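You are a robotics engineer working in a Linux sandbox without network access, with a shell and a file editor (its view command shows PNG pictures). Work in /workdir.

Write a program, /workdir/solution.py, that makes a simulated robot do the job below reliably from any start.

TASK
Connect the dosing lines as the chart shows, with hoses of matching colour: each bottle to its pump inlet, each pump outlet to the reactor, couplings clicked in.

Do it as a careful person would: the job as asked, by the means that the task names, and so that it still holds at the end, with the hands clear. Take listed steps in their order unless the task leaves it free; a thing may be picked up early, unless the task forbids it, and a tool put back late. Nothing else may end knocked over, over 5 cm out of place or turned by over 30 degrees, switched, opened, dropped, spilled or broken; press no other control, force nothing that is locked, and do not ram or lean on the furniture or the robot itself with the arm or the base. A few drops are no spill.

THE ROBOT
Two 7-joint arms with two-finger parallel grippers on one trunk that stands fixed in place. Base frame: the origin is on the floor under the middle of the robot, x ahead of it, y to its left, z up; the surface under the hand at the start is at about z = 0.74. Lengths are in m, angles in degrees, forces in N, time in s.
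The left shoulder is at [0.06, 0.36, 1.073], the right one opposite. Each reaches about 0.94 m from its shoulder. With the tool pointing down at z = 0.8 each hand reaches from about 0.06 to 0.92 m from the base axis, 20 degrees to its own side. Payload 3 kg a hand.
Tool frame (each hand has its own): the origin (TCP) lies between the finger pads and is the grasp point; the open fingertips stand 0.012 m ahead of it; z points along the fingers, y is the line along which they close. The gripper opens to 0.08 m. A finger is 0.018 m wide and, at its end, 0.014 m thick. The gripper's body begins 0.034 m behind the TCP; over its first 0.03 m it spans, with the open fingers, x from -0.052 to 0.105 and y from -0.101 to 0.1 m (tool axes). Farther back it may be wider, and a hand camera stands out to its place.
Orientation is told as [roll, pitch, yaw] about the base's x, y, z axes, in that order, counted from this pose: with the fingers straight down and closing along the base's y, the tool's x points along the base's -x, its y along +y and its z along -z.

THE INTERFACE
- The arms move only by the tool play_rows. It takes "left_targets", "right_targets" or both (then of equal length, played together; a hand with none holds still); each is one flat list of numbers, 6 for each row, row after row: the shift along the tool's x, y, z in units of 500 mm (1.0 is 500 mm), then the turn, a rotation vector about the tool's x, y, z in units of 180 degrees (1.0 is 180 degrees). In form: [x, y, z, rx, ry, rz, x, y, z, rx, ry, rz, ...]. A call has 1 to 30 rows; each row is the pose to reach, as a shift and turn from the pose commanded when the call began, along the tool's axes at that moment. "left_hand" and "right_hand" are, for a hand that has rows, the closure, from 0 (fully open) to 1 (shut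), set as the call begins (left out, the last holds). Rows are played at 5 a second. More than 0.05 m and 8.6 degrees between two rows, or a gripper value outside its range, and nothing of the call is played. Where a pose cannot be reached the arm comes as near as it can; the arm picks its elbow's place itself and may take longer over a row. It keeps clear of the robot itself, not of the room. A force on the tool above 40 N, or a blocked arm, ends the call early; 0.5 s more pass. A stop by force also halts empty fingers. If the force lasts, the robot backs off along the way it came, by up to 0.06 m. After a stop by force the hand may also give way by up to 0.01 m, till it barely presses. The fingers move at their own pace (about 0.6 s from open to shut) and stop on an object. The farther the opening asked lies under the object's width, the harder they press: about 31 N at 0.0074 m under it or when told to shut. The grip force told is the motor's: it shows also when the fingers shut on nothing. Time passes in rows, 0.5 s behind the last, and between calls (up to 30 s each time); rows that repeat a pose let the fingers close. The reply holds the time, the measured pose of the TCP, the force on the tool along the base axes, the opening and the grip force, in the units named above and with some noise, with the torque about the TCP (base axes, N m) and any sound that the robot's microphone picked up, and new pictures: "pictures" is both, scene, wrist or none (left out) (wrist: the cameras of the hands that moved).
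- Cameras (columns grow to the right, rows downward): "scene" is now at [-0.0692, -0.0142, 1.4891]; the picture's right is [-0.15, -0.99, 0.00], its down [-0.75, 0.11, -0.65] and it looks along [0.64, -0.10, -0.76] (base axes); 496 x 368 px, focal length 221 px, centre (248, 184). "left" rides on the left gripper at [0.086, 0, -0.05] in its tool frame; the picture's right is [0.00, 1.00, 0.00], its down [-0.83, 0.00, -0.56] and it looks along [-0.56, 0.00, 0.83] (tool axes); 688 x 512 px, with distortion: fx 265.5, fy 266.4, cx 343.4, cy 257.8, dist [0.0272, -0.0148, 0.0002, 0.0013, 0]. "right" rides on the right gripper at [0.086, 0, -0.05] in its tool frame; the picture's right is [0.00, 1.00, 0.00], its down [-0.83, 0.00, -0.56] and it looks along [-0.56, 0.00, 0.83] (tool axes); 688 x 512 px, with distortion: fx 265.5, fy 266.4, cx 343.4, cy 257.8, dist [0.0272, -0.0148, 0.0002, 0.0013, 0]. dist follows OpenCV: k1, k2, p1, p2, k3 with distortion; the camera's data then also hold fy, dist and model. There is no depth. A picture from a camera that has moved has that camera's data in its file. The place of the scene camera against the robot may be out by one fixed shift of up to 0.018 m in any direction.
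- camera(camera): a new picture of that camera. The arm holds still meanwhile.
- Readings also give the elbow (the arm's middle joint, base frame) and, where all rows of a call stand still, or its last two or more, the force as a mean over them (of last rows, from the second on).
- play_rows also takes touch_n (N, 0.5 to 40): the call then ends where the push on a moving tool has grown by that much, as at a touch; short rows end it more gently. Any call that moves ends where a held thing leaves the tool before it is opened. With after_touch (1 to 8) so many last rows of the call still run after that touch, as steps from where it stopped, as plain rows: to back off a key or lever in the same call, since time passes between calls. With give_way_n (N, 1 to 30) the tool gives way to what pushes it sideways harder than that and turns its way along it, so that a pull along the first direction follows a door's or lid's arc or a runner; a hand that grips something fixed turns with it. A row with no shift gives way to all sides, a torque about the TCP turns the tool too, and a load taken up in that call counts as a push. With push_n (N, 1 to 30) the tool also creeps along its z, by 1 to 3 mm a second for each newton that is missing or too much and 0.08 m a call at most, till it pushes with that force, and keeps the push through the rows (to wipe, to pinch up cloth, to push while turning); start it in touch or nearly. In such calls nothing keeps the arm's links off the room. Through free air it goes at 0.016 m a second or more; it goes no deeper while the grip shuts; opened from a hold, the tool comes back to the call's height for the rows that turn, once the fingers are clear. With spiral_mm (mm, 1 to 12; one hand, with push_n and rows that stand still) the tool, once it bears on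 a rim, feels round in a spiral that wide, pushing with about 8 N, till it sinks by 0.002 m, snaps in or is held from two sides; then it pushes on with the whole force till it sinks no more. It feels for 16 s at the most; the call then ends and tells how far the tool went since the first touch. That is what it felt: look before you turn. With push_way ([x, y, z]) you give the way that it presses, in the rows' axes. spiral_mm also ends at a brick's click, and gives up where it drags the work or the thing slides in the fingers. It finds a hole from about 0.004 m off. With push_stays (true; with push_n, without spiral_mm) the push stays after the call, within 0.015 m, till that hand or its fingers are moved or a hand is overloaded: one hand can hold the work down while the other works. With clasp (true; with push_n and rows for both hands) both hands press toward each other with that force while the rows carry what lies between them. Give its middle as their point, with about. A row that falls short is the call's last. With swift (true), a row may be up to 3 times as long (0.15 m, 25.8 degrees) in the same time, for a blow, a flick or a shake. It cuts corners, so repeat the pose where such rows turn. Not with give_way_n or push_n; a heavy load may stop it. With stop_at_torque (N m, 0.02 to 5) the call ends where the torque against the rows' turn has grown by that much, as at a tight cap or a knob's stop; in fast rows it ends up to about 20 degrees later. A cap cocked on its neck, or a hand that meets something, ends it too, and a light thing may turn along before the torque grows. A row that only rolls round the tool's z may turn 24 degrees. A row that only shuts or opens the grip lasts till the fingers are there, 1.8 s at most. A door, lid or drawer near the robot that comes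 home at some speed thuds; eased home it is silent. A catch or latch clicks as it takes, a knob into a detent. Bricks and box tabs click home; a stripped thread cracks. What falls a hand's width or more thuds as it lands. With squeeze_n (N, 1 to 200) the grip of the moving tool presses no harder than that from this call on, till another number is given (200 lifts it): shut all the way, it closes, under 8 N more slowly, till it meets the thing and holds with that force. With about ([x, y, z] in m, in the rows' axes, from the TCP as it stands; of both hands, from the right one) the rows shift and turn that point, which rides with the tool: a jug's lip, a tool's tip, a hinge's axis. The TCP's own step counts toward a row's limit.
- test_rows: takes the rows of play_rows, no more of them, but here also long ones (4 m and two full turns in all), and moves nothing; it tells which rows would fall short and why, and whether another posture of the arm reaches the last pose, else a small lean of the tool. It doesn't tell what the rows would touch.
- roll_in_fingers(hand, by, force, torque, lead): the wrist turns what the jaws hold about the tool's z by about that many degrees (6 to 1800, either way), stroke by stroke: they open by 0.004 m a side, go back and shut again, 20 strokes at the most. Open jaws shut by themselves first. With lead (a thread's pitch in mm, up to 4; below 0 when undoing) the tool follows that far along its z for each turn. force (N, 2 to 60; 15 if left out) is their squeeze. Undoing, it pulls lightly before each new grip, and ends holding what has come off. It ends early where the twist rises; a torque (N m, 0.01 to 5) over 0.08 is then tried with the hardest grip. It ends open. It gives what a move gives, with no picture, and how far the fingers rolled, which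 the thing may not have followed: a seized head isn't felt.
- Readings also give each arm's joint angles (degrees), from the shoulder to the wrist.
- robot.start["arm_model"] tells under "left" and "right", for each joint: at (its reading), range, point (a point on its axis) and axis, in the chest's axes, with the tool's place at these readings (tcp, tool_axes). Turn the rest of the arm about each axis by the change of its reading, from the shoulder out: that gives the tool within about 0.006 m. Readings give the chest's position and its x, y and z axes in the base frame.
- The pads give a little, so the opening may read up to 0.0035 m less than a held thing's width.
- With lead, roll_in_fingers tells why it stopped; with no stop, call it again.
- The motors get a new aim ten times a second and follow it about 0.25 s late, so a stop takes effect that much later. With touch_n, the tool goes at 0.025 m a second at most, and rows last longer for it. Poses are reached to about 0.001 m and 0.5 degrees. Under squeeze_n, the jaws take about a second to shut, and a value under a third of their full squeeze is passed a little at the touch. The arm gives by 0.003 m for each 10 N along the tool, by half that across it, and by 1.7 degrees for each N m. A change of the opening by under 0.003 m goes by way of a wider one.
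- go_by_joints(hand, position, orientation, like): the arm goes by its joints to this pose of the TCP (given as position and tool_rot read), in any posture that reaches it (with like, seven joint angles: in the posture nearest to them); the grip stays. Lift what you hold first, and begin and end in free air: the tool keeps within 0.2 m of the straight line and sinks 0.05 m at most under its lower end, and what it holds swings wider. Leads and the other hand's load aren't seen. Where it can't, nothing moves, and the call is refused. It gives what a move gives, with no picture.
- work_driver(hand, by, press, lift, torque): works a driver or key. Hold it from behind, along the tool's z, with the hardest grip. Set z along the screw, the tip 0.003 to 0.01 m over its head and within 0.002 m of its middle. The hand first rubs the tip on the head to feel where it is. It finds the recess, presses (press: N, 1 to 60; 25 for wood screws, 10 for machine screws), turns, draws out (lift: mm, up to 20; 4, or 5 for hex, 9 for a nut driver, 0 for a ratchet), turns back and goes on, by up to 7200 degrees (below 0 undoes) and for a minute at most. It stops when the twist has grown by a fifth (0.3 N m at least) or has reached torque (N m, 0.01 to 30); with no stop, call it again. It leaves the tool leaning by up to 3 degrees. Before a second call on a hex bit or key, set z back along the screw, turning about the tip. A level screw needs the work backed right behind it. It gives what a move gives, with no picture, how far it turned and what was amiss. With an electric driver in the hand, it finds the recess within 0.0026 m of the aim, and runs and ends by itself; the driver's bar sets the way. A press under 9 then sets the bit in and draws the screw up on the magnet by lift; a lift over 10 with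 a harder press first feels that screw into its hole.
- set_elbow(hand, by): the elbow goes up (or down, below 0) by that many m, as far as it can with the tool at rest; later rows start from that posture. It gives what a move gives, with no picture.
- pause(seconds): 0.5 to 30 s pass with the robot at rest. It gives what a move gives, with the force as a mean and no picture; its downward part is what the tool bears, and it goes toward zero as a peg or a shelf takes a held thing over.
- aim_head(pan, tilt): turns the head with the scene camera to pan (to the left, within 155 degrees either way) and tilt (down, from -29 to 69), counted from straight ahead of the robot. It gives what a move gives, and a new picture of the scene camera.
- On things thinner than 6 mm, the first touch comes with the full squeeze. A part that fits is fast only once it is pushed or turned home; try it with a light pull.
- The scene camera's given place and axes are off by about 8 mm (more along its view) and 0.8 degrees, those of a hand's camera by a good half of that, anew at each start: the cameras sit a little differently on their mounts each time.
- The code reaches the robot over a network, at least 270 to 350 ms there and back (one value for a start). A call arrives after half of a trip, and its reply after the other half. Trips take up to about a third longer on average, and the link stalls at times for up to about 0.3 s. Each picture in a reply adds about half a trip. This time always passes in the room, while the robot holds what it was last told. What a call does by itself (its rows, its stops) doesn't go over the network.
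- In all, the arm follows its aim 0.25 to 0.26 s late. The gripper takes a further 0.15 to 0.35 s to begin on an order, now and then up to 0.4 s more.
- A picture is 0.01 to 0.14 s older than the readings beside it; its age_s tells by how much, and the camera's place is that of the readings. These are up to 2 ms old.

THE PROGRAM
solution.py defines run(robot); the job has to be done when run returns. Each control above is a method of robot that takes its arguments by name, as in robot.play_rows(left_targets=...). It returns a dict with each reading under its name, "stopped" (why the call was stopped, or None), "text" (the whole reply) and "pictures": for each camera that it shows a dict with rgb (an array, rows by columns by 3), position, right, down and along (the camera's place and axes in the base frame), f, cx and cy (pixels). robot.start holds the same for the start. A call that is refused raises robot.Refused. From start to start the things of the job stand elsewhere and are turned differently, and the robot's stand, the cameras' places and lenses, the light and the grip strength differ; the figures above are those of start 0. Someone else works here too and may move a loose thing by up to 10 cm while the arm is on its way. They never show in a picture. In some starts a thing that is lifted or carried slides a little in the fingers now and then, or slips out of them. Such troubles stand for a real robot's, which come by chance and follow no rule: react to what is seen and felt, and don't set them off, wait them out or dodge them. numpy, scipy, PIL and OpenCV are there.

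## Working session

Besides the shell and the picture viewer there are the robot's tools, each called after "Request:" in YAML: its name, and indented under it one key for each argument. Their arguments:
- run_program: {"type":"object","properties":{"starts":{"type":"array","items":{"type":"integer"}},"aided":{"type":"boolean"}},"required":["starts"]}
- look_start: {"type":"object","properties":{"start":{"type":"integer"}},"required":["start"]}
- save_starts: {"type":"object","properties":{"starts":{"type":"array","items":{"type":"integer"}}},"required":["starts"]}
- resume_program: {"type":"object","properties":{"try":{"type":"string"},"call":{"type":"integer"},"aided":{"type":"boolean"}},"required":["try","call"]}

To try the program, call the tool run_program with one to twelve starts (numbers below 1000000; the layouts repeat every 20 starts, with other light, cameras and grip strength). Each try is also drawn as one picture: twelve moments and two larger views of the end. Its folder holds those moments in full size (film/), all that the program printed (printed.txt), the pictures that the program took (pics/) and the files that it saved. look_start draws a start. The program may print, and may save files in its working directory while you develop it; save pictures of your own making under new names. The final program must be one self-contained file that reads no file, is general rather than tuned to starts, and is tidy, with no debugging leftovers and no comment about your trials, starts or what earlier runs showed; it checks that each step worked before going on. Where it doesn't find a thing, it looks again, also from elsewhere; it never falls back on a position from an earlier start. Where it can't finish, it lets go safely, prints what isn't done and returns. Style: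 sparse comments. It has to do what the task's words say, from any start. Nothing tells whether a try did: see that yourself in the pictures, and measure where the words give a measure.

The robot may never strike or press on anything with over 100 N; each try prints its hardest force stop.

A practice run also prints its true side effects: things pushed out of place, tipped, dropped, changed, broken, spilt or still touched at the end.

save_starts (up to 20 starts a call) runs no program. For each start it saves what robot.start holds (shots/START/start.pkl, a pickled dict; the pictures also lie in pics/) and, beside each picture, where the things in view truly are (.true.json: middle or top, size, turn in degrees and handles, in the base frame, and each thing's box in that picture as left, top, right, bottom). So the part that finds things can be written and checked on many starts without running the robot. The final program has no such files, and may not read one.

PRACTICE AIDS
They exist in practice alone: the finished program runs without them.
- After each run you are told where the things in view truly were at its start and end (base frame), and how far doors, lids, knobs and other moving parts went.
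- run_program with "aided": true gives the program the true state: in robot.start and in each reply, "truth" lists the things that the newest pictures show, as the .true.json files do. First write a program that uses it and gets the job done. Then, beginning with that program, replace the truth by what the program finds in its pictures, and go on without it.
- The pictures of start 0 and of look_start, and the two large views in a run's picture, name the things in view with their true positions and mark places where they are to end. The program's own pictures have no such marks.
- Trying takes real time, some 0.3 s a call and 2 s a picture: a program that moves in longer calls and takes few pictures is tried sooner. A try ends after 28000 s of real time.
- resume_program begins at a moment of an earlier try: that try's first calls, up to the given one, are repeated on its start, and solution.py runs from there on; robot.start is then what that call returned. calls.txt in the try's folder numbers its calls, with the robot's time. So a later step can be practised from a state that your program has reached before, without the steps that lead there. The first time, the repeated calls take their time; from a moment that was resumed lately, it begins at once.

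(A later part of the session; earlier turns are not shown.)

```bash
cd /workdir
sed -n 12,100p runs/018_start7/printed.txt | cut -c1-230
```

```text
  #19 42.5 survey r [ 0.536 -0.284  0.968] q[  2   3  -8 136  58  64  46] F[ 0 -1  0] g0.0799   
RIG [ 0.5362 -0.2028  0.8517] [-0.2 -3.   0.4 -4.2  2.   3.1  0.7  0.6  0.2] [ 3.1 -0.4 -5.2  4.4 -3.6  0.9 -0.5  0.7 -2.4]
LINE blue line on the left of the pump {'right': 155, 'left': 95} wall 02:13:01
  #21 46.0 home/go~ l [0.38  0.097 1.13 ] q[ 24 -20  18 129  -5  80 -48] F[ 0 -1  0] g0.0800   
  #22 48.0 go/rise r [ 0.536 -0.285  1.109] q[  1 -10  -8 130  50  75  62] F[1 0 0] g0.0799   
  #23 52.7 home/go~ r [ 0.38  -0.503  1.13 ] q[ -3 -42 -11 148 -23  71 -94] F[1 0 0] g0.0799   
    pick #25 [([0.327, -0.217], 44), ([0.401, 0.246], 78), ([0.384, -0.133], 78), ([0.347, -0.582], 78), ([0.327, -0.204], 78), ([0.389, -0.13], 32)] ('left', array([0.4014, 0.2456, 0.75  ]), (0.06, 0))
  #26 57.7 work/pick l [0.392 0.156 0.877] q[ 22  -4   9 158   2  26 -60] F[ 0 -1  0] g0.0277 r [ 0.452 -0.349  1.148] q[  8 -30  -6 137  -3  73 -86] F[ 0  0 -1] g0.0799   
  #28 60.9 work/pick l [0.396 0.147 0.766] q[ 26  19   4 154 -10   7 -52] F[0 1 0] g0.0277   
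  #29 62.9 work/pick l [0.396 0.148 0.758] q[ 26  21   3 153 -11   6 -52] F[1 1 0] g0.0277  TOUCH 
  #30 64.6 work/pick l [0.396 0.148 0.76 ] q[ 27  20   3 154 -11   6 -52] F[0 0 0] g0.0050   
  #31 69.5 work/pick l [0.408 0.124 1.3  ] q[ 23 -23   8 108   4  95 -64] F[-1  0  0] g0.0049   
    posture [ 41. -55. -13. 166.  31.  39. -64.] 8
  #32 71.6 hand_over/go~ r [ 0.349 -0.142  1.135] q[ 41 -55 -12 166  31  39 -63] F[0 0 0] g0.0799   
  #33 73.9 work/hand_over r [ 0.371 -0.053  1.075] q[ 61 -33 -17 161  46  17 -72] F[ 0 -1  0] g0.0481   
    sight #34 [0.4017 0.0493 1.0443] tilt 0.2 err [ 0.7 -0.7 -1.7] true tilt 1 q 0.97
  #35 76.7 work/hand_over r [0.39  0.003 1.068] q[ 71 -22 -21 152  55  13 -76] F[0 0 1] g0.0481   
    sight #36 [0.4018 0.0507 1.0444] tilt 1.4 err [ 0.7  1.6 -1.6] true tilt 0 q 0.95
  #37 79.3 work/hand_over r [0.4   0.043 1.07 ] q[ 74 -14 -21 145  57  13 -76] F[ 1  1 -1] g0.0481   
    sight #38 [0.4019 0.051  1.0443] tilt 3.2 err [ 0.8  1.6 -1.7] true tilt 0 q 0.96
  #39 82.3 work/hand_over r [0.4   0.043 1.07 ] q[ 73 -14 -20 146  57  13 -75] F[0 1 0] g0.0152   
    held #40 right s 0.0259 out 0.0067 slant 40.6 err [ 1.1  1.5 -0.4] true tilt 0 q [0.82] seen 0.0073 40.3
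  #41 85.1 hand_over/let_go l [0.408 0.124 1.3  ] q[ 23 -23   8 108   4  95 -64] F[0 0 1] g0.0479   
  #42 86.8 hand_over/let_go l [0.409 0.224 1.35 ] q[ 20 -27   1 104   1 103 -74] F[1 1 1] g0.0479   
  #43 88.7 hand_over/rise r [0.399 0.043 1.198] q[ 58 -24  -9 139  31  28 -49] F[1 1 0] g0.0152   
  #44 91.2 work/hand_over r [ 0.4   -0.138  1.311] q[ 48 -44 -19 132  19  63 -54] F[ 0  0 -1] g0.0152   
    posture [ 41. -55. -13. 166.  31.  39. -64.] 8
  #45 94.1 hand_over/go~ l [0.348 0.141 1.134] q[ 41 -55 -13 166  31  39 -64] F[0 1 0] g0.0479   
  #46 96.4 work/hand_over l [0.374 0.055 1.077] q[ 60 -33 -17 161  45  18 -72] F[ 0 -1  1] g0.0479   
    sight #47 [ 0.4046 -0.059   1.04  ] tilt 1.4 err [ 0.6 -1.8 -1. ] true tilt 3 q 0.99
  #48 99.3 work/hand_over l [ 0.392 -0.013  1.063] q[ 73 -19 -22 150  57  12 -78] F[0 0 0] g0.0479   
    sight #49 [ 0.4042 -0.0575  1.0385] tilt 2.2 err [ 0.2 -1.3 -1.5] true tilt 2 q 0.99
  #50 102.0 work/hand_over l [ 0.402 -0.05   1.063] q[ 76 -12 -22 144  61  13 -79] F[ 0  0 -1] g0.0479   
    sight #51 [ 0.4055 -0.059   1.0373] tilt 1.7 err [ 0.5  0.2 -0.7] true tilt 2 q 0.97
  #52 104.3 work/hand_over l [ 0.403 -0.051  1.062] q[ 76 -12 -22 144  62  13 -80] F[0 0 0] g0.0479   
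  #53 106.3 work/hand_over l [ 0.403 -0.051  1.061] q[ 76 -12 -22 144  61  13 -79] F[-1 -1 -1] g0.0150   
    held #54 left s 0.0265 out 0.0073 slant 42.5 err [-0.1  2.1 -0.9] true tilt 2 q [0.76] seen 0.0096 42.3
  #55 112.0 work/carry l [0.414 0.049 1.054] q[ 66 -24 -27 154  49  22 -84] F[-1  1  0] g0.0150 r [ 0.415 -0.113  0.936] q[  86  -16  -52  157   82   14 -122] F[-1  0  0] g0.0151   
    held #56 left s 0.0267 out 0.0073 slant 42.5 err [-0.3  2.  -1.2] true tilt 1 q [0.61] seen 0.0091 42.7
    held #57 right s 0.0262 out 0.0067 slant 40.6 err [ 0.8  1.3 -1.3] true tilt 2 q [0.82] seen 0.0069 40.9
  #58 116.3 work/carry l [0.464 0.009 1.01 ] q[  75   -5  -37  140   66   30 -103] F[0 0 0] g0.0150 r [ 0.554 -0.173  0.923] q[  84   16  -56  136  127    9 -116] F[0 1 0] g0.0151   
  #59 117.7 work/plug r [ 0.565 -0.168  0.923] q[  82   18  -54  134  125   10 -112] F[0 0 0] g0.0151   
    held #60 right s 0.0263 out 0.0067 slant 40.6 err [ 1.4  0.4 -1.3] true tilt 3 q [0.78] seen 0.0075 40.0
  #61 120.2 plug/push_in r [ 0.583 -0.16   0.898] q[  79   26  -52  130  126   15 -110] F[ 0 -1 -1] g0.0151   
  #62 124.5 plug/push_in r [ 0.584 -0.16   0.878] q[  79   30  -52  130  130   18 -112] F[0 1 0] g0.0149 snap SANK [[0.0003, 0.0, -0.0121]]
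  #63 126.0 push_in/pull r [ 0.584 -0.16   0.878] q[  79   30  -52  130  130   18 -112] F[-1  0  0] g0.0149  TOUCH 
  #64 128.2 work/plug r [ 0.584 -0.16   0.878] q[  79   30  -52  130  130   18 -112] F[1 1 1] g0.0323   
  #65 130.1 work/plug r [ 0.539 -0.182  0.928] q[  89   13  -60  138  131    8 -121] F[0 0 0] g0.0323   
  #66 133.2 work/plug r [ 0.498 -0.25   1.154] q[  64  -54  -50  151  130    8 -119] F[1 0 0] g0.0323   
  #67 135.1 work/plug l [ 0.467 -0.011  0.924] q[  74   11  -34  135   89   34 -121] F[0 1 0] g0.0149   
    held #68 left s 0.0265 out 0.0073 slant 42.5 err [ 0.2  2.  -1.2] true tilt 1 q [0.75] seen 0.0089 43.0
  #69 137.7 plug/push_in l [ 0.468 -0.031  0.899] q[  73   17  -32  132   95   35 -124] F[ 0 -1  0] g0.0149   
  #70 144.5 plug/push_in l [ 0.468 -0.03   0.879] q[  71   20  -31  131   99   37 -129] F[1 0 1] g0.0149 snap SANK [[0.0002, 0.0002, -0.0063]]
  #71 147.8 push_in/pull l [ 0.469 -0.031  0.891] q[  71   18  -31  132   97   36 -127] F[ 0 -1 -2] g0.0149   
  #72 149.3 plug/push_in l [ 0.469 -0.031  0.903] q[  71   16  -31  132   95   36 -125] F[ 0  0 -2] g0.0149   
  #73 150.8 work/plug l [ 0.466 -0.011  0.924] q[  72   11  -32  135   88   34 -121] F[-1  1 -2] g0.0149   
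    held #74 left s 0.0270 out 0.0073 slant 42.5 err [-0.   1.6 -1.8] true tilt 1 q [0.59] seen 0.0074 42.8
  #75 153.5 plug/push_in l [ 0.47  -0.034  0.911] q[  71   15  -30  132   94   34 -124] F[ 4 -3 23] g0.0150   
  #76 170.6 plug/push_in l [ 0.473 -0.038  0.909] q[  69   16  -29  131   91   36 -123] F[-1  0  5] g0.0146   [[0.0031, -0.0041, -0.0018]]
  #77 172.0 plug/push_in l [ 0.472 -0.04   0.908] q[  69   16  -29  131   91   36 -123] F[-4 -2 16] g0.0146   
  #78 173.5 work/plug l [ 0.468 -0.009  0.918] q[  69   11  -30  135   88   33 -121] F[ 0  0 -1] g0.0146   
    held #79 left s 0.0231 out 0.0123 slant 42.2 err [ 0.3 -2.  -1.3] true tilt 3 q [0.58] seen 0.0123 42.2
  #80 176.1 plug/push_in l [ 0.468 -0.027  0.906] q[  68   15  -28  133   94   34 -125] F[ 1 -2 22] g0.0145   
  #81 193.2 plug/push_in l [ 0.471 -0.03   0.906] q[  67   15  -26  132   93   33 -123] F[-2  0  6] g0.0145   [[0.003, -0.0034, 0.0001]]
  #82 194.4 plug/push_in l [ 0.471 -0.032  0.906] q[  67   15  -26  132   94   33 -124] F[-4 -3 21] g0.0145   
the coupling does not click in
    posture [ 41. -55. -13. 166.  31.  39. -64.] 8
  #83 197.9 unplug/go~ r [ 0.348 -0.141  1.135] q[ 42 -55 -13 166  31  38 -64] F[1 0 0] g0.0323   
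  #84 200.4 work/unplug r [ 0.39  -0.021  1.038] q[ 75 -22 -30 154  57  18 -89] F[0 0 0] g0.0323   
the right hand fell short
    posture [ 41. -55. -13. 166.  31.  39. -64.] 8
  #85 201.5 go/rise r [ 0.39  -0.022  1.039] q[ 75 -22 -30 154  56  18 -89] F[-1  0  0] g0.0323   
the right hand fell short
  #86 204.3 unplug/go~ r [ 0.349 -0.142  1.135] q[ 41 -54 -13 166  31  39 -64] F[0 0 0] g0.0323   
  #87 207.0 work/unplug r [ 0.388 -0.02   1.041] q[ 74 -22 -29 154  57  17 -89] F[0 0 0] g0.0323   
the right hand fell short
    posture [ 41. -55. -13. 166.  31.  39. -64.] 8
  #88 208.2 go/rise r [ 0.388 -0.021  1.042] q[ 74 -23 -28 154  56  18 -88] F[0 0 0] g0.0323   
the right hand fell short
  #89 210.2 unplug/go~ r [ 0.349 -0.142  1.135] q[ 42 -55 -13 166  30  38 -63] F[0 0 0] g0.0323   
  #90 212.8 work/unplug r [ 0.389 -0.021  1.038] q[ 77 -23 -32 154  57  16 -89] F[-1  1  0] g0.0323   
the right hand fell short
    posture [ 41. -55. -13. 166.  31.  39. -64.] 8
  #91 213.9 go/rise r [ 0.389 -0.02   1.039] q[ 77 -23 -31 154  56  16 -89] F[0 0 0] g0.0323   
the right hand fell short
  #92 216.0 unplug/go~ r [ 0.348 -0.141  1.134] q[ 42 -54 -13 166  31  39 -63] F[0 0 1] g0.0323   
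  #93 218.5 work/unplug r [ 0.39  -0.021  1.038] q[ 76 -22 -31 154  56  18 -90] F[0 0 0] g0.0323   
the right hand fell short
    posture [ 41. -55. -13. 166.  31.  39. -64.] 8
```

View /workdir/runs/018_start7/film.png

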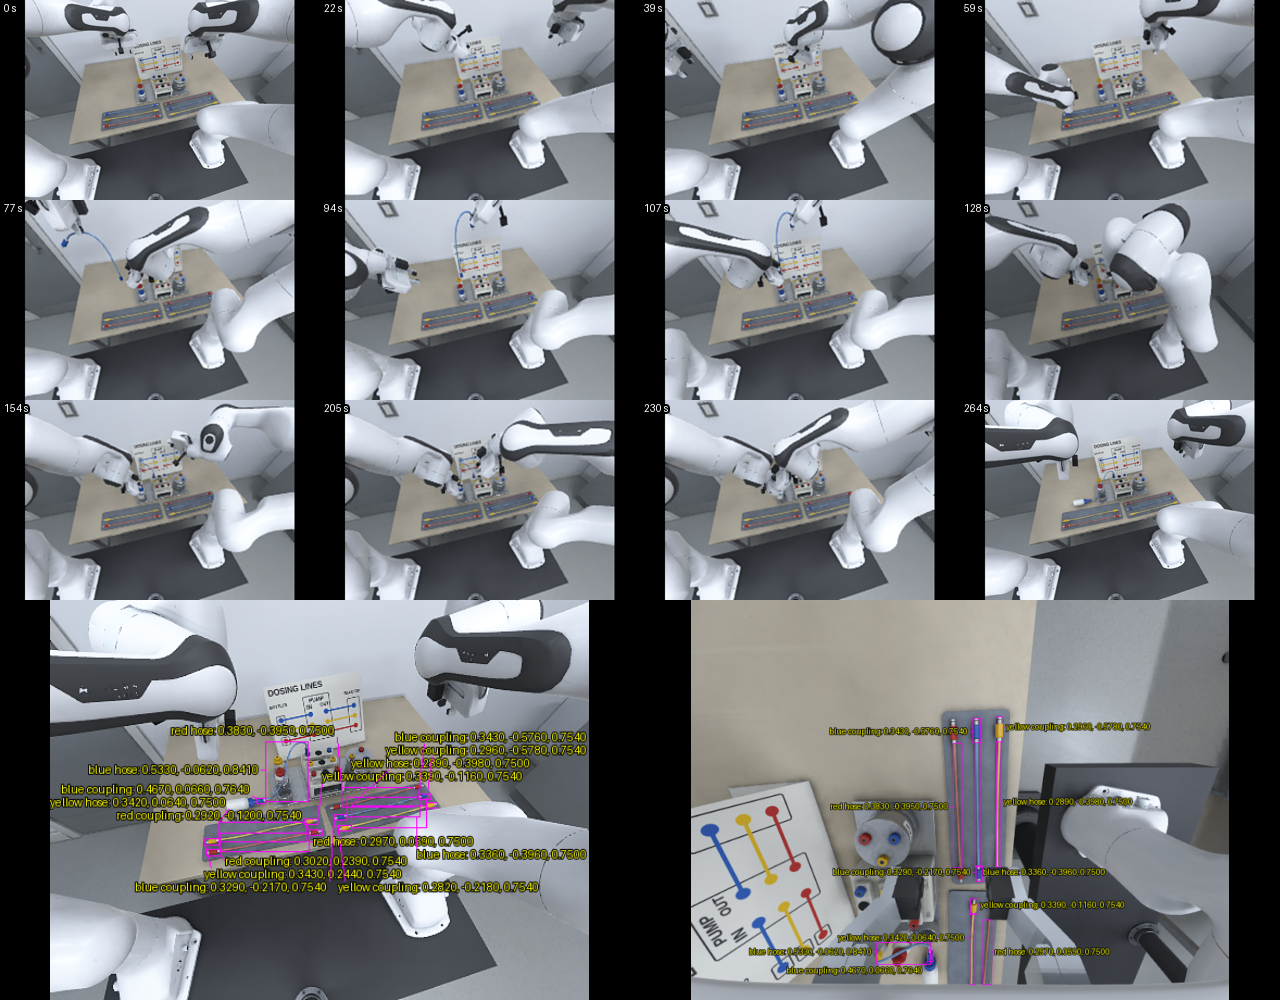

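```bash
cd /workdir && sed -n 13,100p runs/018_start10/printed.txt | cut -c1-200
```

```text
RIG [ 0.545  -0.1242  0.8519] [-1.1  0.5 -2.4  0.4  7.7 -2.9 -0.1  0.3 -0.3] [ 2.2  4.  -0.1 -3.   0.8 10.2 -0.2 -0.3 -1.7]
LINE blue line on the left of the pump {'right': 160, 'left': 95} wall 02:13:02
  #21 45.2 home/go~ l [0.38  0.175 1.129] q[ 22 -29  12 138  -7  79 -56] F[0 1 0] g0.0800   
  #22 47.2 go/rise r [ 0.541 -0.204  1.109] q[ 10 -10  -7 131  54  68  67] F[0 0 0] g0.0798   
  #23 51.8 home/go~ r [ 0.38  -0.424  1.13 ] q[  3 -44  -5 150 -19  75 -85] F[0 0 1] g0.0798   
    pick #25 [([0.352, -0.174], 37), ([0.407, -0.093], 78), ([0.391, 0.284], 78), ([0.344, -0.164], 77), ([0.352, -0.539], 77), ([0.401, -0.082], 40)] ('left', array([0.3912, 0.284 , 0.75  ]), (0.06, 
  #26 56.5 work/pick l [0.393 0.193 0.877] q[ 23  -6   4 161   2  25 -64] F[ 0  1 -1] g0.0276 r [ 0.451 -0.35   1.15 ] q[ 10 -31  -7 137  -4  74 -85] F[1 0 0] g0.0798   
  #28 59.5 work/pick l [0.391 0.188 0.766] q[ 25  18   2 158  -5   4 -58] F[0 0 0] g0.0276   
  #29 61.6 work/pick l [0.394 0.187 0.758] q[ 25  19   1 157  -5   3 -58] F[0 0 0] g0.0276  TOUCH 
  #30 63.3 work/pick l [0.393 0.187 0.759] q[ 26  19   0 157  -5   4 -58] F[0 0 0] g0.0075   
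  #31 68.2 work/pick l [0.408 0.126 1.3  ] q[ 27 -23   5 108   2  94 -63] F[ 0  0 -1] g0.0051   
    posture [ 41. -55. -13. 166.  31.  39. -64.] 8
  #32 70.2 hand_over/go~ r [ 0.349 -0.141  1.135] q[ 41 -55 -12 166  31  39 -63] F[-1 -1  0] g0.0798   
  #33 72.5 work/hand_over r [ 0.372 -0.055  1.074] q[ 61 -33 -17 161  46  17 -72] F[0 1 0] g0.0478   
    sight #34 [0.4032 0.0547 1.0481] tilt 1.5 err [ 2.2  5.6 -0.9] true tilt 0 q 0.94
  #35 75.5 work/hand_over r [0.39  0.01  1.072] q[ 70 -21 -20 151  54  13 -75] F[0 0 0] g0.0478   
    sight #36 [0.4023 0.0516 1.0481] tilt 0.7 err [ 1.3  2.6 -0.9] true tilt 0 q 0.92
  #37 78.3 work/hand_over r [0.4   0.043 1.074] q[ 73 -15 -20 145  57  14 -76] F[0 0 1] g0.0478   
    sight #38 [0.4024 0.0513 1.0478] tilt 1.1 err [ 1.4  2.2 -1.2] true tilt 0 q 0.90
  #39 81.2 work/hand_over r [0.4   0.044 1.073] q[ 73 -15 -20 145  57  14 -76] F[-1  0  0] g0.0152   
    held #40 right s 0.0260 out 0.0078 slant 43.0 err [ 1.1  2.2 -1.5] true tilt 0 q [0.62] seen 0.0078 42.1
  #41 84.0 hand_over/let_go l [0.408 0.126 1.299] q[ 27 -23   5 109   2  94 -63] F[0 1 1] g0.0474   
  #42 85.6 hand_over/let_go l [0.407 0.226 1.351] q[ 24 -27  -2 104  -1 103 -73] F[ 1 -1  1] g0.0474   
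  #43 87.5 hand_over/rise r [0.4   0.043 1.2  ] q[ 58 -24 -10 138  32  29 -50] F[0 0 0] g0.0152   
  #44 90.0 work/hand_over r [ 0.399 -0.139  1.31 ] q[ 49 -45 -20 134  20  61 -54] F[ 0  1 -1] g0.0152   
    posture [ 41. -55. -13. 166.  31.  39. -64.] 8
  #45 92.8 hand_over/go~ l [0.348 0.141 1.134] q[ 41 -54 -13 166  31  39 -63] F[ 0 -1 -1] g0.0474   
  #46 95.1 work/hand_over l [0.373 0.054 1.076] q[ 61 -33 -17 161  46  17 -72] F[0 0 0] g0.0474   
    sight #47 [ 0.4027 -0.0555  1.0415] tilt 0.5 err [-0.3  2.5 -1.5] true tilt 3 q 0.98
  #48 98.3 work/hand_over l [ 0.39  -0.009  1.066] q[ 72 -20 -21 151  56  13 -77] F[0 0 1] g0.0474   
    sight #49 [ 0.403  -0.0561  1.0416] tilt 0.7 err [ 0.1  1.9 -1.4] true tilt 3 q 0.98
  #50 101.0 work/hand_over l [ 0.402 -0.049  1.066] q[ 75 -13 -22 144  59  13 -77] F[0 0 0] g0.0474   
    sight #51 [ 0.4034 -0.0578  1.0394] tilt 1.7 err [ 0.4  0.4 -1.6] true tilt 2 q 0.92
  #52 103.1 work/hand_over l [ 0.401 -0.049  1.064] q[ 76 -13 -22 144  61  13 -79] F[-1  0  0] g0.0474   
  #53 105.4 work/hand_over l [ 0.401 -0.049  1.064] q[ 76 -13 -22 144  61  13 -79] F[ 0 -1  0] g0.0155   
    held #54 left s 0.0249 out 0.0081 slant 42.6 err [ 0.4  0.4 -1.7] true tilt 2 q [0.63] seen 0.0086 42.2
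  #55 110.6 work/carry l [0.422 0.128 1.053] q[ 56 -32 -30 158  40  28 -85] F[ 1  1 -1] g0.0155 r [ 0.424 -0.037  0.936] q[  91   -2  -49  147   98   20 -125] F[ 0 -1  0] g0.0152   
    held #56 left s 0.0246 out 0.0081 slant 42.6 err [-0.3  0.1 -1.3] true tilt 1 q [0.56] seen 0.0085 42.1
    held #57 right s 0.0258 out 0.0078 slant 43.0 err [ 1.2  1.7 -0.5] true tilt 1 q [0.62] seen 0.0081 42.3
  #58 114.5 work/carry l [0.476 0.089 1.008] q[  72  -12  -44  146   57   32 -106] F[-1  0  0] g0.0155 r [ 0.559 -0.094  0.922] q[  87   26  -51  125  140    4 -112] F[ 0 -1  0] g0.0152   
  #59 115.8 work/plug r [ 0.574 -0.089  0.923] q[  82   27  -46  123  135    2 -109] F[2 0 0] g0.0152   
    held #60 right s 0.0260 out 0.0078 slant 43.0 err [ 2.7  0.3 -0.8] true tilt 1 q [0.6] seen 0.0083 42.1
  #61 118.3 plug/push_in r [ 0.591 -0.082  0.898] q[  79   33  -44  119  135    5 -106] F[ 0 -1  0] g0.0152   
  #62 126.3 plug/push_in r [ 0.593 -0.083  0.878] q[  80   36  -46  119  137    9 -107] F[-1 -1  2] g0.0147 snap SANK [[0.0022, -0.0009, -0.0131]]
  #63 127.8 push_in/pull r [ 0.593 -0.083  0.878] q[  80   36  -46  119  137    9 -106] F[-2  0  0] g0.0147  TOUCH 
  #64 129.9 work/plug r [ 0.593 -0.083  0.878] q[  80   36  -46  119  137    9 -106] F[ 0 -1  0] g0.0317   
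  #65 131.8 work/plug r [ 0.545 -0.1    0.928] q[  92   24  -56  128  140    4 -112] F[0 0 0] g0.0317   
  #66 135.1 work/plug r [ 0.503 -0.165  1.145] q[  79  -44  -52  143  140    4 -112] F[0 0 0] g0.0317   
  #67 137.1 work/plug l [0.478 0.069 0.922] q[  74    6  -45  141   84   38 -127] F[-1  1  0] g0.0155   
    held #68 left s 0.0247 out 0.0081 slant 42.6 err [-0.1  0.3 -1.7] true tilt 1 q [0.61] seen 0.0082 42.5
  #69 139.6 plug/push_in l [0.479 0.049 0.898] q[  74   13  -42  139   90   40 -129] F[1 0 0] g0.0155   
  #70 144.5 plug/push_in l [0.479 0.049 0.877] q[  72   17  -41  138   95   42 -133] F[-1  0  1] g0.0155 snap SANK [[0.0004, 0.0001, -0.0064]]
  #71 147.8 push_in/pull l [0.479 0.049 0.888] q[  72   14  -41  138   93   41 -131] F[ 0  0 -1] g0.0155   
  #72 149.3 plug/push_in l [0.48  0.049 0.9  ] q[  73   12  -42  139   90   40 -130] F[ 0  0 -2] g0.0155   
  #73 150.7 work/plug l [0.478 0.068 0.923] q[  73    6  -43  141   83   38 -126] F[ 0  0 -1] g0.0155   
    held #74 left s 0.0238 out 0.0128 slant 43.2 err [ 0.7 -3.1 -1.2] true tilt 2 q [0.46 0.45 0.26 0.48] seen 0.0124 47.3
  #75 153.7 plug/push_in l [0.48  0.052 0.906] q[  72   11  -41  139   90   41 -130] F[-3 -4 26] g0.0155   
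  #76 170.8 plug/push_in l [0.484 0.05  0.906] q[  70   11  -39  139   91   38 -128] F[-1 -1  7] g0.0154   [[0.0043, -0.0019, 0.0]]
  #77 172.1 plug/push_in l [0.484 0.047 0.906] q[  70   11  -38  138   92   38 -129] F[-4 -3 20] g0.0154   
  #78 173.6 work/plug l [0.478 0.076 0.913] q[  69    7  -40  142   85   38 -128] F[ 0  0 -1] g0.0152   
    held #79 left s 0.0184 out 0.0128 slant 43.2 err [ 0.9 -3.4 -1.2] true tilt 1 q [0.36 0.34 0.35 0.52] seen 0.0109 41.5
  #80 176.6 plug/push_in l [0.48  0.051 0.903] q[  69   11  -38  139   90   40 -130] F[-3 -2 29] g0.0149   
the left hand fell short
  #81 178.1 work/plug l [0.476 0.077 0.905] q[  68    8  -39  142   86   38 -129] F[ 0  1 -1] g0.0148   
    held #82 left s 0.0159 out 0.0097 slant 43.6 err [-0.5 -0.4 -1.9] true tilt 4 q [0.55] seen 0.0097 43.6
the coupling has slid in the left hand
    posture [ 43. -55. -15. 166.  28.  38. -62.] 7
  #83 182.6 unplug/go~ r [ 0.348 -0.141  1.134] q[ 43 -55 -15 166  28  38 -61] F[0 0 0] g0.0317   
  #84 187.9 work/unplug r [ 0.545 -0.099  0.926] q[  93   25  -56  128  142    4 -115] F[1 0 0] g0.0317   
  #85 190.7 work/unplug r [ 0.591 -0.082  0.877] q[  82   37  -48  119  142    9 -110] F[1 0 0] g0.0317   
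  #86 192.9 work/unplug r [ 0.591 -0.083  0.877] q[  82   37  -48  119  142    9 -110] F[0 1 0] g0.0145   
  #87 196.0 work/unplug r [ 0.592 -0.083  0.907] q[  81   32  -47  120  137    6 -108] F[1 1 0] g0.0145 pop  
  #88 200.0 work/back_out l [0.403 0.16  1.064] q[ 46 -39 -26 163  38  34 -86] F[ 0  0 -1] g0.0148 r [ 0.404 -0.008  1.025] q[ 87 -19 -42 150  60  18 -95] F[1 0 0] g0.0145   
  #89 202.1 back_out/let_go l [0.403 0.16  1.065] q[ 46 -39 -26 162  38  34 -86] F[-1  0  0] g0.0477 thud  
  #90 203.8 back_out/let_go l [0.403 0.26  1.115] q[ 32 -49 -30 159  24  53 -85] F[ 0 -1  1] g0.0477   
  #91 205.9 hand_over/rise r [ 0.404 -0.008  1.201] q[ 65 -30 -22 140  30  38 -62] F[ 1 -1 -1] g0.0145   
  #92 208.0 work/hand_over r [ 0.398 -0.137  1.309] q[ 52 -46 -22 135  18  59 -53] F[-1  0 -3] g0.0145   
    posture [ 41. -55. -13. 166.  31.  39. -64.] 8
  #93 209.6 hand_over/go~ l [0.349 0.141 1.135] q[ 41 -54 -12 166  31  39 -63] F[0 0 0] g0.0477   
  #94 211.9 work/hand_over l [0.372 0.054 1.074] q[ 61 -33 -17 161  46  17 -72] F[ 0  0 -1] g0.0477   
the hanging coupling is not seen
  #97 214.6 work/hand_over r [ 0.399 -0.139  1.31 ] q[ 52 -47 -22 135  18  59 -53] F[ 0 -1 -2] g0.0145   
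    posture [ 41. -55. -13. 166.  31.  39. -64.] 8
  #98 215.9 go/rise l [0.372 0.054 1.11 ] q[ 55 -36 -12 159  40  23 -65] F[1 0 0] g0.0477   
  #99 217.6 hand_over/go~ l [0.349 0.141 1.134] q[ 42 -55 -13 166  30  39 -63] F[0 0 0] g0.0477   
  #100 219.9 work/hand_over l [0.372 0.056 1.074] q[ 62 -33 -18 161  45  17 -72] F[0 0 0] g0.0477   
the hanging coupling is not seen
  #103 222.6 work/hand_over r [ 0.398 -0.138  1.31 ] q[ 52 -46 -22 135  18  59 -53] F[-1  0 -1] g0.0145   
```

```bash
cd /workdir && sed -n 13,75p runs/018_start3/printed.txt | cut -c1-200; cat runs/018_start3/calls.txt | sed -n '1,5p;70,80p'
```

```text
RIG [0.544  0.008  0.8517] [-1.2 -1.3 -0.5  1.7 -5.6  4.7  0.9  0.3  0.1] [-1.8  2.1 -2.9 -8.2 -5.2  0.6  0.3  1.  -2.5]
LINE blue line on the right of the pump {'left': 160, 'right': 95} wall 02:13:01
  #21 44.8 home/go~ l [0.379 0.308 1.129] q[ 17 -41   0 147 -14  78 -69] F[0 0 0] g0.0798   
  #22 46.6 go/rise r [ 0.536 -0.069  1.11 ] q[ 17  -6   3 128  61  55  75] F[ 0 -1  0] g0.0799   
  #23 51.0 home/go~ r [ 0.38  -0.292  1.13 ] q[ 18 -40   2 146 -13  78 -67] F[0 0 0] g0.0799   
    pick #25 [([0.333, -0.045], 36), ([0.407, 0.432], 78), ([0.395, 0.054], 78), ([0.346, -0.414], 78), ([0.329, -0.036], 78), ([0.394, 0.061], 37)] ('left', array([0.4069, 0.4321, 0.75  ]), (0.06, 0)
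  #26 55.3 work/pick l [0.4   0.342 0.878] q[ 19 -12 -18 167  -9  25 -82] F[1 0 0] g0.0281 r [ 0.45  -0.35   1.149] q[ 17 -31 -13 137  -7  74 -83] F[0 0 0] g0.0799   
  #28 58.2 work/pick l [0.4   0.337 0.764] q[  11   16   -2  163   21    1 -104] F[1 0 0] g0.0281   
  #29 60.0 work/pick l [0.4   0.338 0.758] q[   9   18    0  162   21    0 -104] F[ 0 -1  0] g0.0281  TOUCH 
  #30 61.6 work/pick l [0.4   0.338 0.76 ] q[  10   17    0  162   21    0 -104] F[0 0 0] g0.0129   
  #31 63.8 work/pick l [0.4   0.338 0.76 ] q[  10   17    0  162   21    0 -104] F[0 0 0] g0.0318   
the fingers missed the tube
  #32 67.0 go/rise l [0.4   0.339 1.11 ] q[ 21 -41 -15 149 -10  71 -80] F[1 0 0] g0.0318   
  #33 68.5 home/go~ l [0.38  0.308 1.13 ] q[ 17 -40   0 147 -14  79 -69] F[ 2 -1  1] g0.0318   
  #34 70.0 home/go~ r [ 0.379 -0.292  1.13 ] q[ 18 -40   2 146 -13  79 -68] F[1 0 0] g0.0799   
    pick #36 [([0.333, -0.045], 36), ([0.407, 0.432], 78), ([0.394, 0.054], 78), ([0.358, -0.412], 77), ([0.331, -0.038], 77), ([0.396, 0.062], 36)] ('left', array([0.4073, 0.4316, 0.75  ]), (0.06, 0)
  #37 74.2 work/pick l [0.398 0.341 0.876] q[ 19 -12 -18 167  -9  25 -82] F[0 1 0] g0.0280 r [ 0.451 -0.35   1.15 ] q[ 17 -31 -13 137  -7  74 -82] F[-1  0  0] g0.0799   
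  #39 77.2 work/pick l [0.402 0.338 0.765] q[  11   16   -2  162   22    1 -105] F[0 1 0] g0.0280   
  #40 79.1 work/pick l [0.401 0.338 0.758] q[   9   18    0  162   23    0 -106] F[0 0 0] g0.0280  TOUCH 
  #41 80.7 work/pick l [0.401 0.338 0.76 ] q[  10   17    0  162   23    0 -106] F[ 0 -1  1] g0.0110   
  #42 86.0 work/pick l [0.408 0.124 1.299] q[ 34 -22   0 108   0  94 -61] F[ 0  0 -1] g0.0049   
    posture [ 41. -55. -13. 166.  31.  39. -64.] 8
  #43 87.9 hand_over/go~ r [ 0.348 -0.141  1.135] q[ 41 -55 -12 166  31  39 -63] F[ 0 -1  1] g0.0799   
  #44 90.2 work/hand_over r [ 0.371 -0.055  1.075] q[ 60 -33 -16 161  46  18 -72] F[0 0 0] g0.0480   
    sight #45 [0.4031 0.0513 1.0406] tilt 1.0 err [ 1.1  2.2 -1.4] true tilt 0 q 0.96
  #46 93.3 work/hand_over r [0.392 0.005 1.065] q[ 71 -21 -21 152  55  13 -77] F[-1  0  0] g0.0480   
    sight #47 [0.4026 0.0513 1.04  ] tilt 1.3 err [ 0.6  1.2 -1. ] true tilt 0 q 0.94
  #48 95.7 work/hand_over r [0.4   0.044 1.063] q[ 76 -14 -22 145  62  12 -80] F[0 1 0] g0.0480   
    sight #49 [0.4032 0.0525 1.0399] tilt 3.4 err [ 1.1  1.1 -1.1] true tilt 0 q 0.93
  #50 97.7 work/hand_over r [0.401 0.045 1.065] q[ 75 -14 -22 145  59  13 -78] F[0 0 0] g0.0480   
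  #51 99.8 work/hand_over r [0.401 0.045 1.065] q[ 75 -14 -22 145  59  13 -78] F[-1  0  1] g0.0151   
    held #52 right s 0.0257 out 0.0060 slant 40.5 err [-0.   1.1 -1.2] true tilt 1 q [0.79] seen 0.0067 40.1
  #53 102.4 hand_over/let_go l [0.408 0.123 1.299] q[ 34 -22   0 108   0  94 -61] F[ 0 -1  0] g0.0476   
  #54 104.0 hand_over/let_go l [0.408 0.224 1.349] q[ 33 -28  -8 104  -4 103 -70] F[1 0 0] g0.0476   
  #55 105.9 hand_over/rise r [0.401 0.045 1.201] q[ 58 -24 -10 138  31  29 -49] F[1 0 0] g0.0151   
  #56 108.3 work/hand_over r [ 0.4   -0.137  1.31 ] q[ 49 -44 -20 132  18  62 -53] F[0 1 1] g0.0151   
    posture [ 41. -55. -13. 166.  31.  39. -64.] 8
  #57 111.0 hand_over/go~ l [0.349 0.142 1.135] q[ 41 -54 -12 166  31  39 -64] F[ 1  0 -1] g0.0476   
  #58 113.2 work/hand_over l [0.372 0.054 1.072] q[ 61 -33 -17 161  47  17 -73] F[ 0  1 -1] g0.0476   
    sight #59 [ 0.4065 -0.0546  1.0427] tilt 1.4 err [ 0.5 -1.5 -1.3] true tilt 2 q 0.99
  #60 116.2 work/hand_over l [ 0.394 -0.008  1.068] q[ 70 -20 -20 151  55  14 -76] F[ 0  0 -1] g0.0476   
    sight #61 [ 0.4065 -0.0544  1.0403] tilt 1.6 err [ 0.5 -1.3 -1.7] true tilt 2 q 0.99
  #62 118.7 work/hand_over l [ 0.404 -0.046  1.065] q[ 74 -13 -21 144  60  13 -79] F[ 1 -1  0] g0.0476   
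    sight #63 [ 0.4067 -0.0557  1.0388] tilt 1.5 err [ 0.8 -0.6 -1.2] true tilt 2 q 0.94
  #64 120.7 work/hand_over l [ 0.404 -0.049  1.063] q[ 74 -12 -21 144  61  13 -80] F[ 1 -1  0] g0.0476   
  #65 122.8 work/hand_over l [ 0.404 -0.049  1.063] q[ 74 -12 -21 144  61  13 -79] F[-1  0  0] g0.0153   
    held #66 left s 0.0261 out 0.0102 slant 42.4 err [ 0.4 -0.1 -1.6] true tilt 3 q [0.66] seen 0.0102 42.4
  #67 127.4 work/carry l [ 0.421 -0.076  0.936] q[  75   10  -22  133  102   18 -116] F[0 1 0] g0.0153 r [ 0.422 -0.24   1.054] q[ 46 -44 -41 162  17  40 -82] F[ 0 -1 -1] g0.0150   
    held #68 left s 0.0261 out 0.0102 slant 42.4 err [ 0.1 -0.5 -1.2] true tilt 1 q [0.64] seen 0.0096 42.5
    held #69 right s 0.0257 out 0.0060 slant 40.5 err [ 0.   1.2 -1. ] true tilt 3 q [0.67] seen 0.0063 40.7
  #70 131.1 work/carry l [ 0.556 -0.021  0.922] q[  77   32  -31  109  136   -9 -104] F[-1  0  0] g0.0153 r [ 0.51  -0.21   1.009] q[ 76 -24 -66 146  29  36 -98] F[-1  0  0] g0.0150   
  #71 132.3 work/plug l [ 0.571 -0.026  0.923] q[  71   33  -26  105  134  -12 -103] F[1 0 0] g0.0153   
    held #72 left s 0.0269 out 0.0102 slant 42.4 err [ 0.5 -0.1 -2.5] true tilt 1 q [0.59] seen 0.0082 42.4
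  #73 134.8 plug/push_in l [ 0.59  -0.033  0.899] q[  67   38  -23  101  132  -10 -102] F[0 0 0] g0.0153   
  #74 139.5 plug/push_in l [ 0.59  -0.032  0.878] q[  73   41  -29  102  134   -6 -100] F[0 0 0] g0.0153 snap SANK [[-0.0001, 0.0, -0.0062]]
  #75 141.3 push_in/pull l [ 0.59  -0.032  0.879] q[  72   41  -29  102  133   -7 -100] F[-1  1  1] g0.0153  TOUCH 
  #76 143.3 work/plug l [ 0.59  -0.032  0.879] q[  72   41  -29  102  133   -7 -100] F[0 0 0] g0.0323   
  #77 145.2 work/plug l [ 0.543 -0.014  0.927] q[  82   31  -36  112  134   -9 -100] F[0 1 0] g0.0323   
  #78 147.8 work/plug l [0.502 0.046 1.138] q[ 84 -16 -38 129 126  -8 -90] F[0 1 0] g0.0323   
  #79 149.6 work/plug r [ 0.512 -0.19   0.922] q[ 108  -23  -95  146   40   25 -111] F[0 0 0] g0.0150   
    held #80 right s 0.0255 out 0.0060 slant 40.5 err [ 0.1  0.8 -0.9] true tilt 3 q [0.74] seen 0.0072 39.7
  #81 152.0 plug/push_in r [ 0.513 -0.17   0.897] q[ 119  -27 -104  145   39   20 -110] F[1 0 0] g0.0150   
  #82 163.5 plug/push_in r [ 0.512 -0.17   0.879] q[ 122  -30 -107  146   37   15 -111] F[ 0  0 -6] g0.0145  SANK [[-0.0012, -0.0002, -0.0038]]
1 4.2 s go_by_joints
2 7.9 s play_rows
3 8.2 s camera
4 12.0 s play_rows
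5 12.4 s camera
70 128.4 s camera
71 131.1 s play_rows
72 132.3 s play_rows
73 132.7 s camera
74 134.8 s play_rows
75 139.5 s play_rows
76 141.3 s play_rows
77 143.3 s play_rows
78 145.2 s play_rows
79 147.8 s play_rows
80 149.6 s play_rows
```

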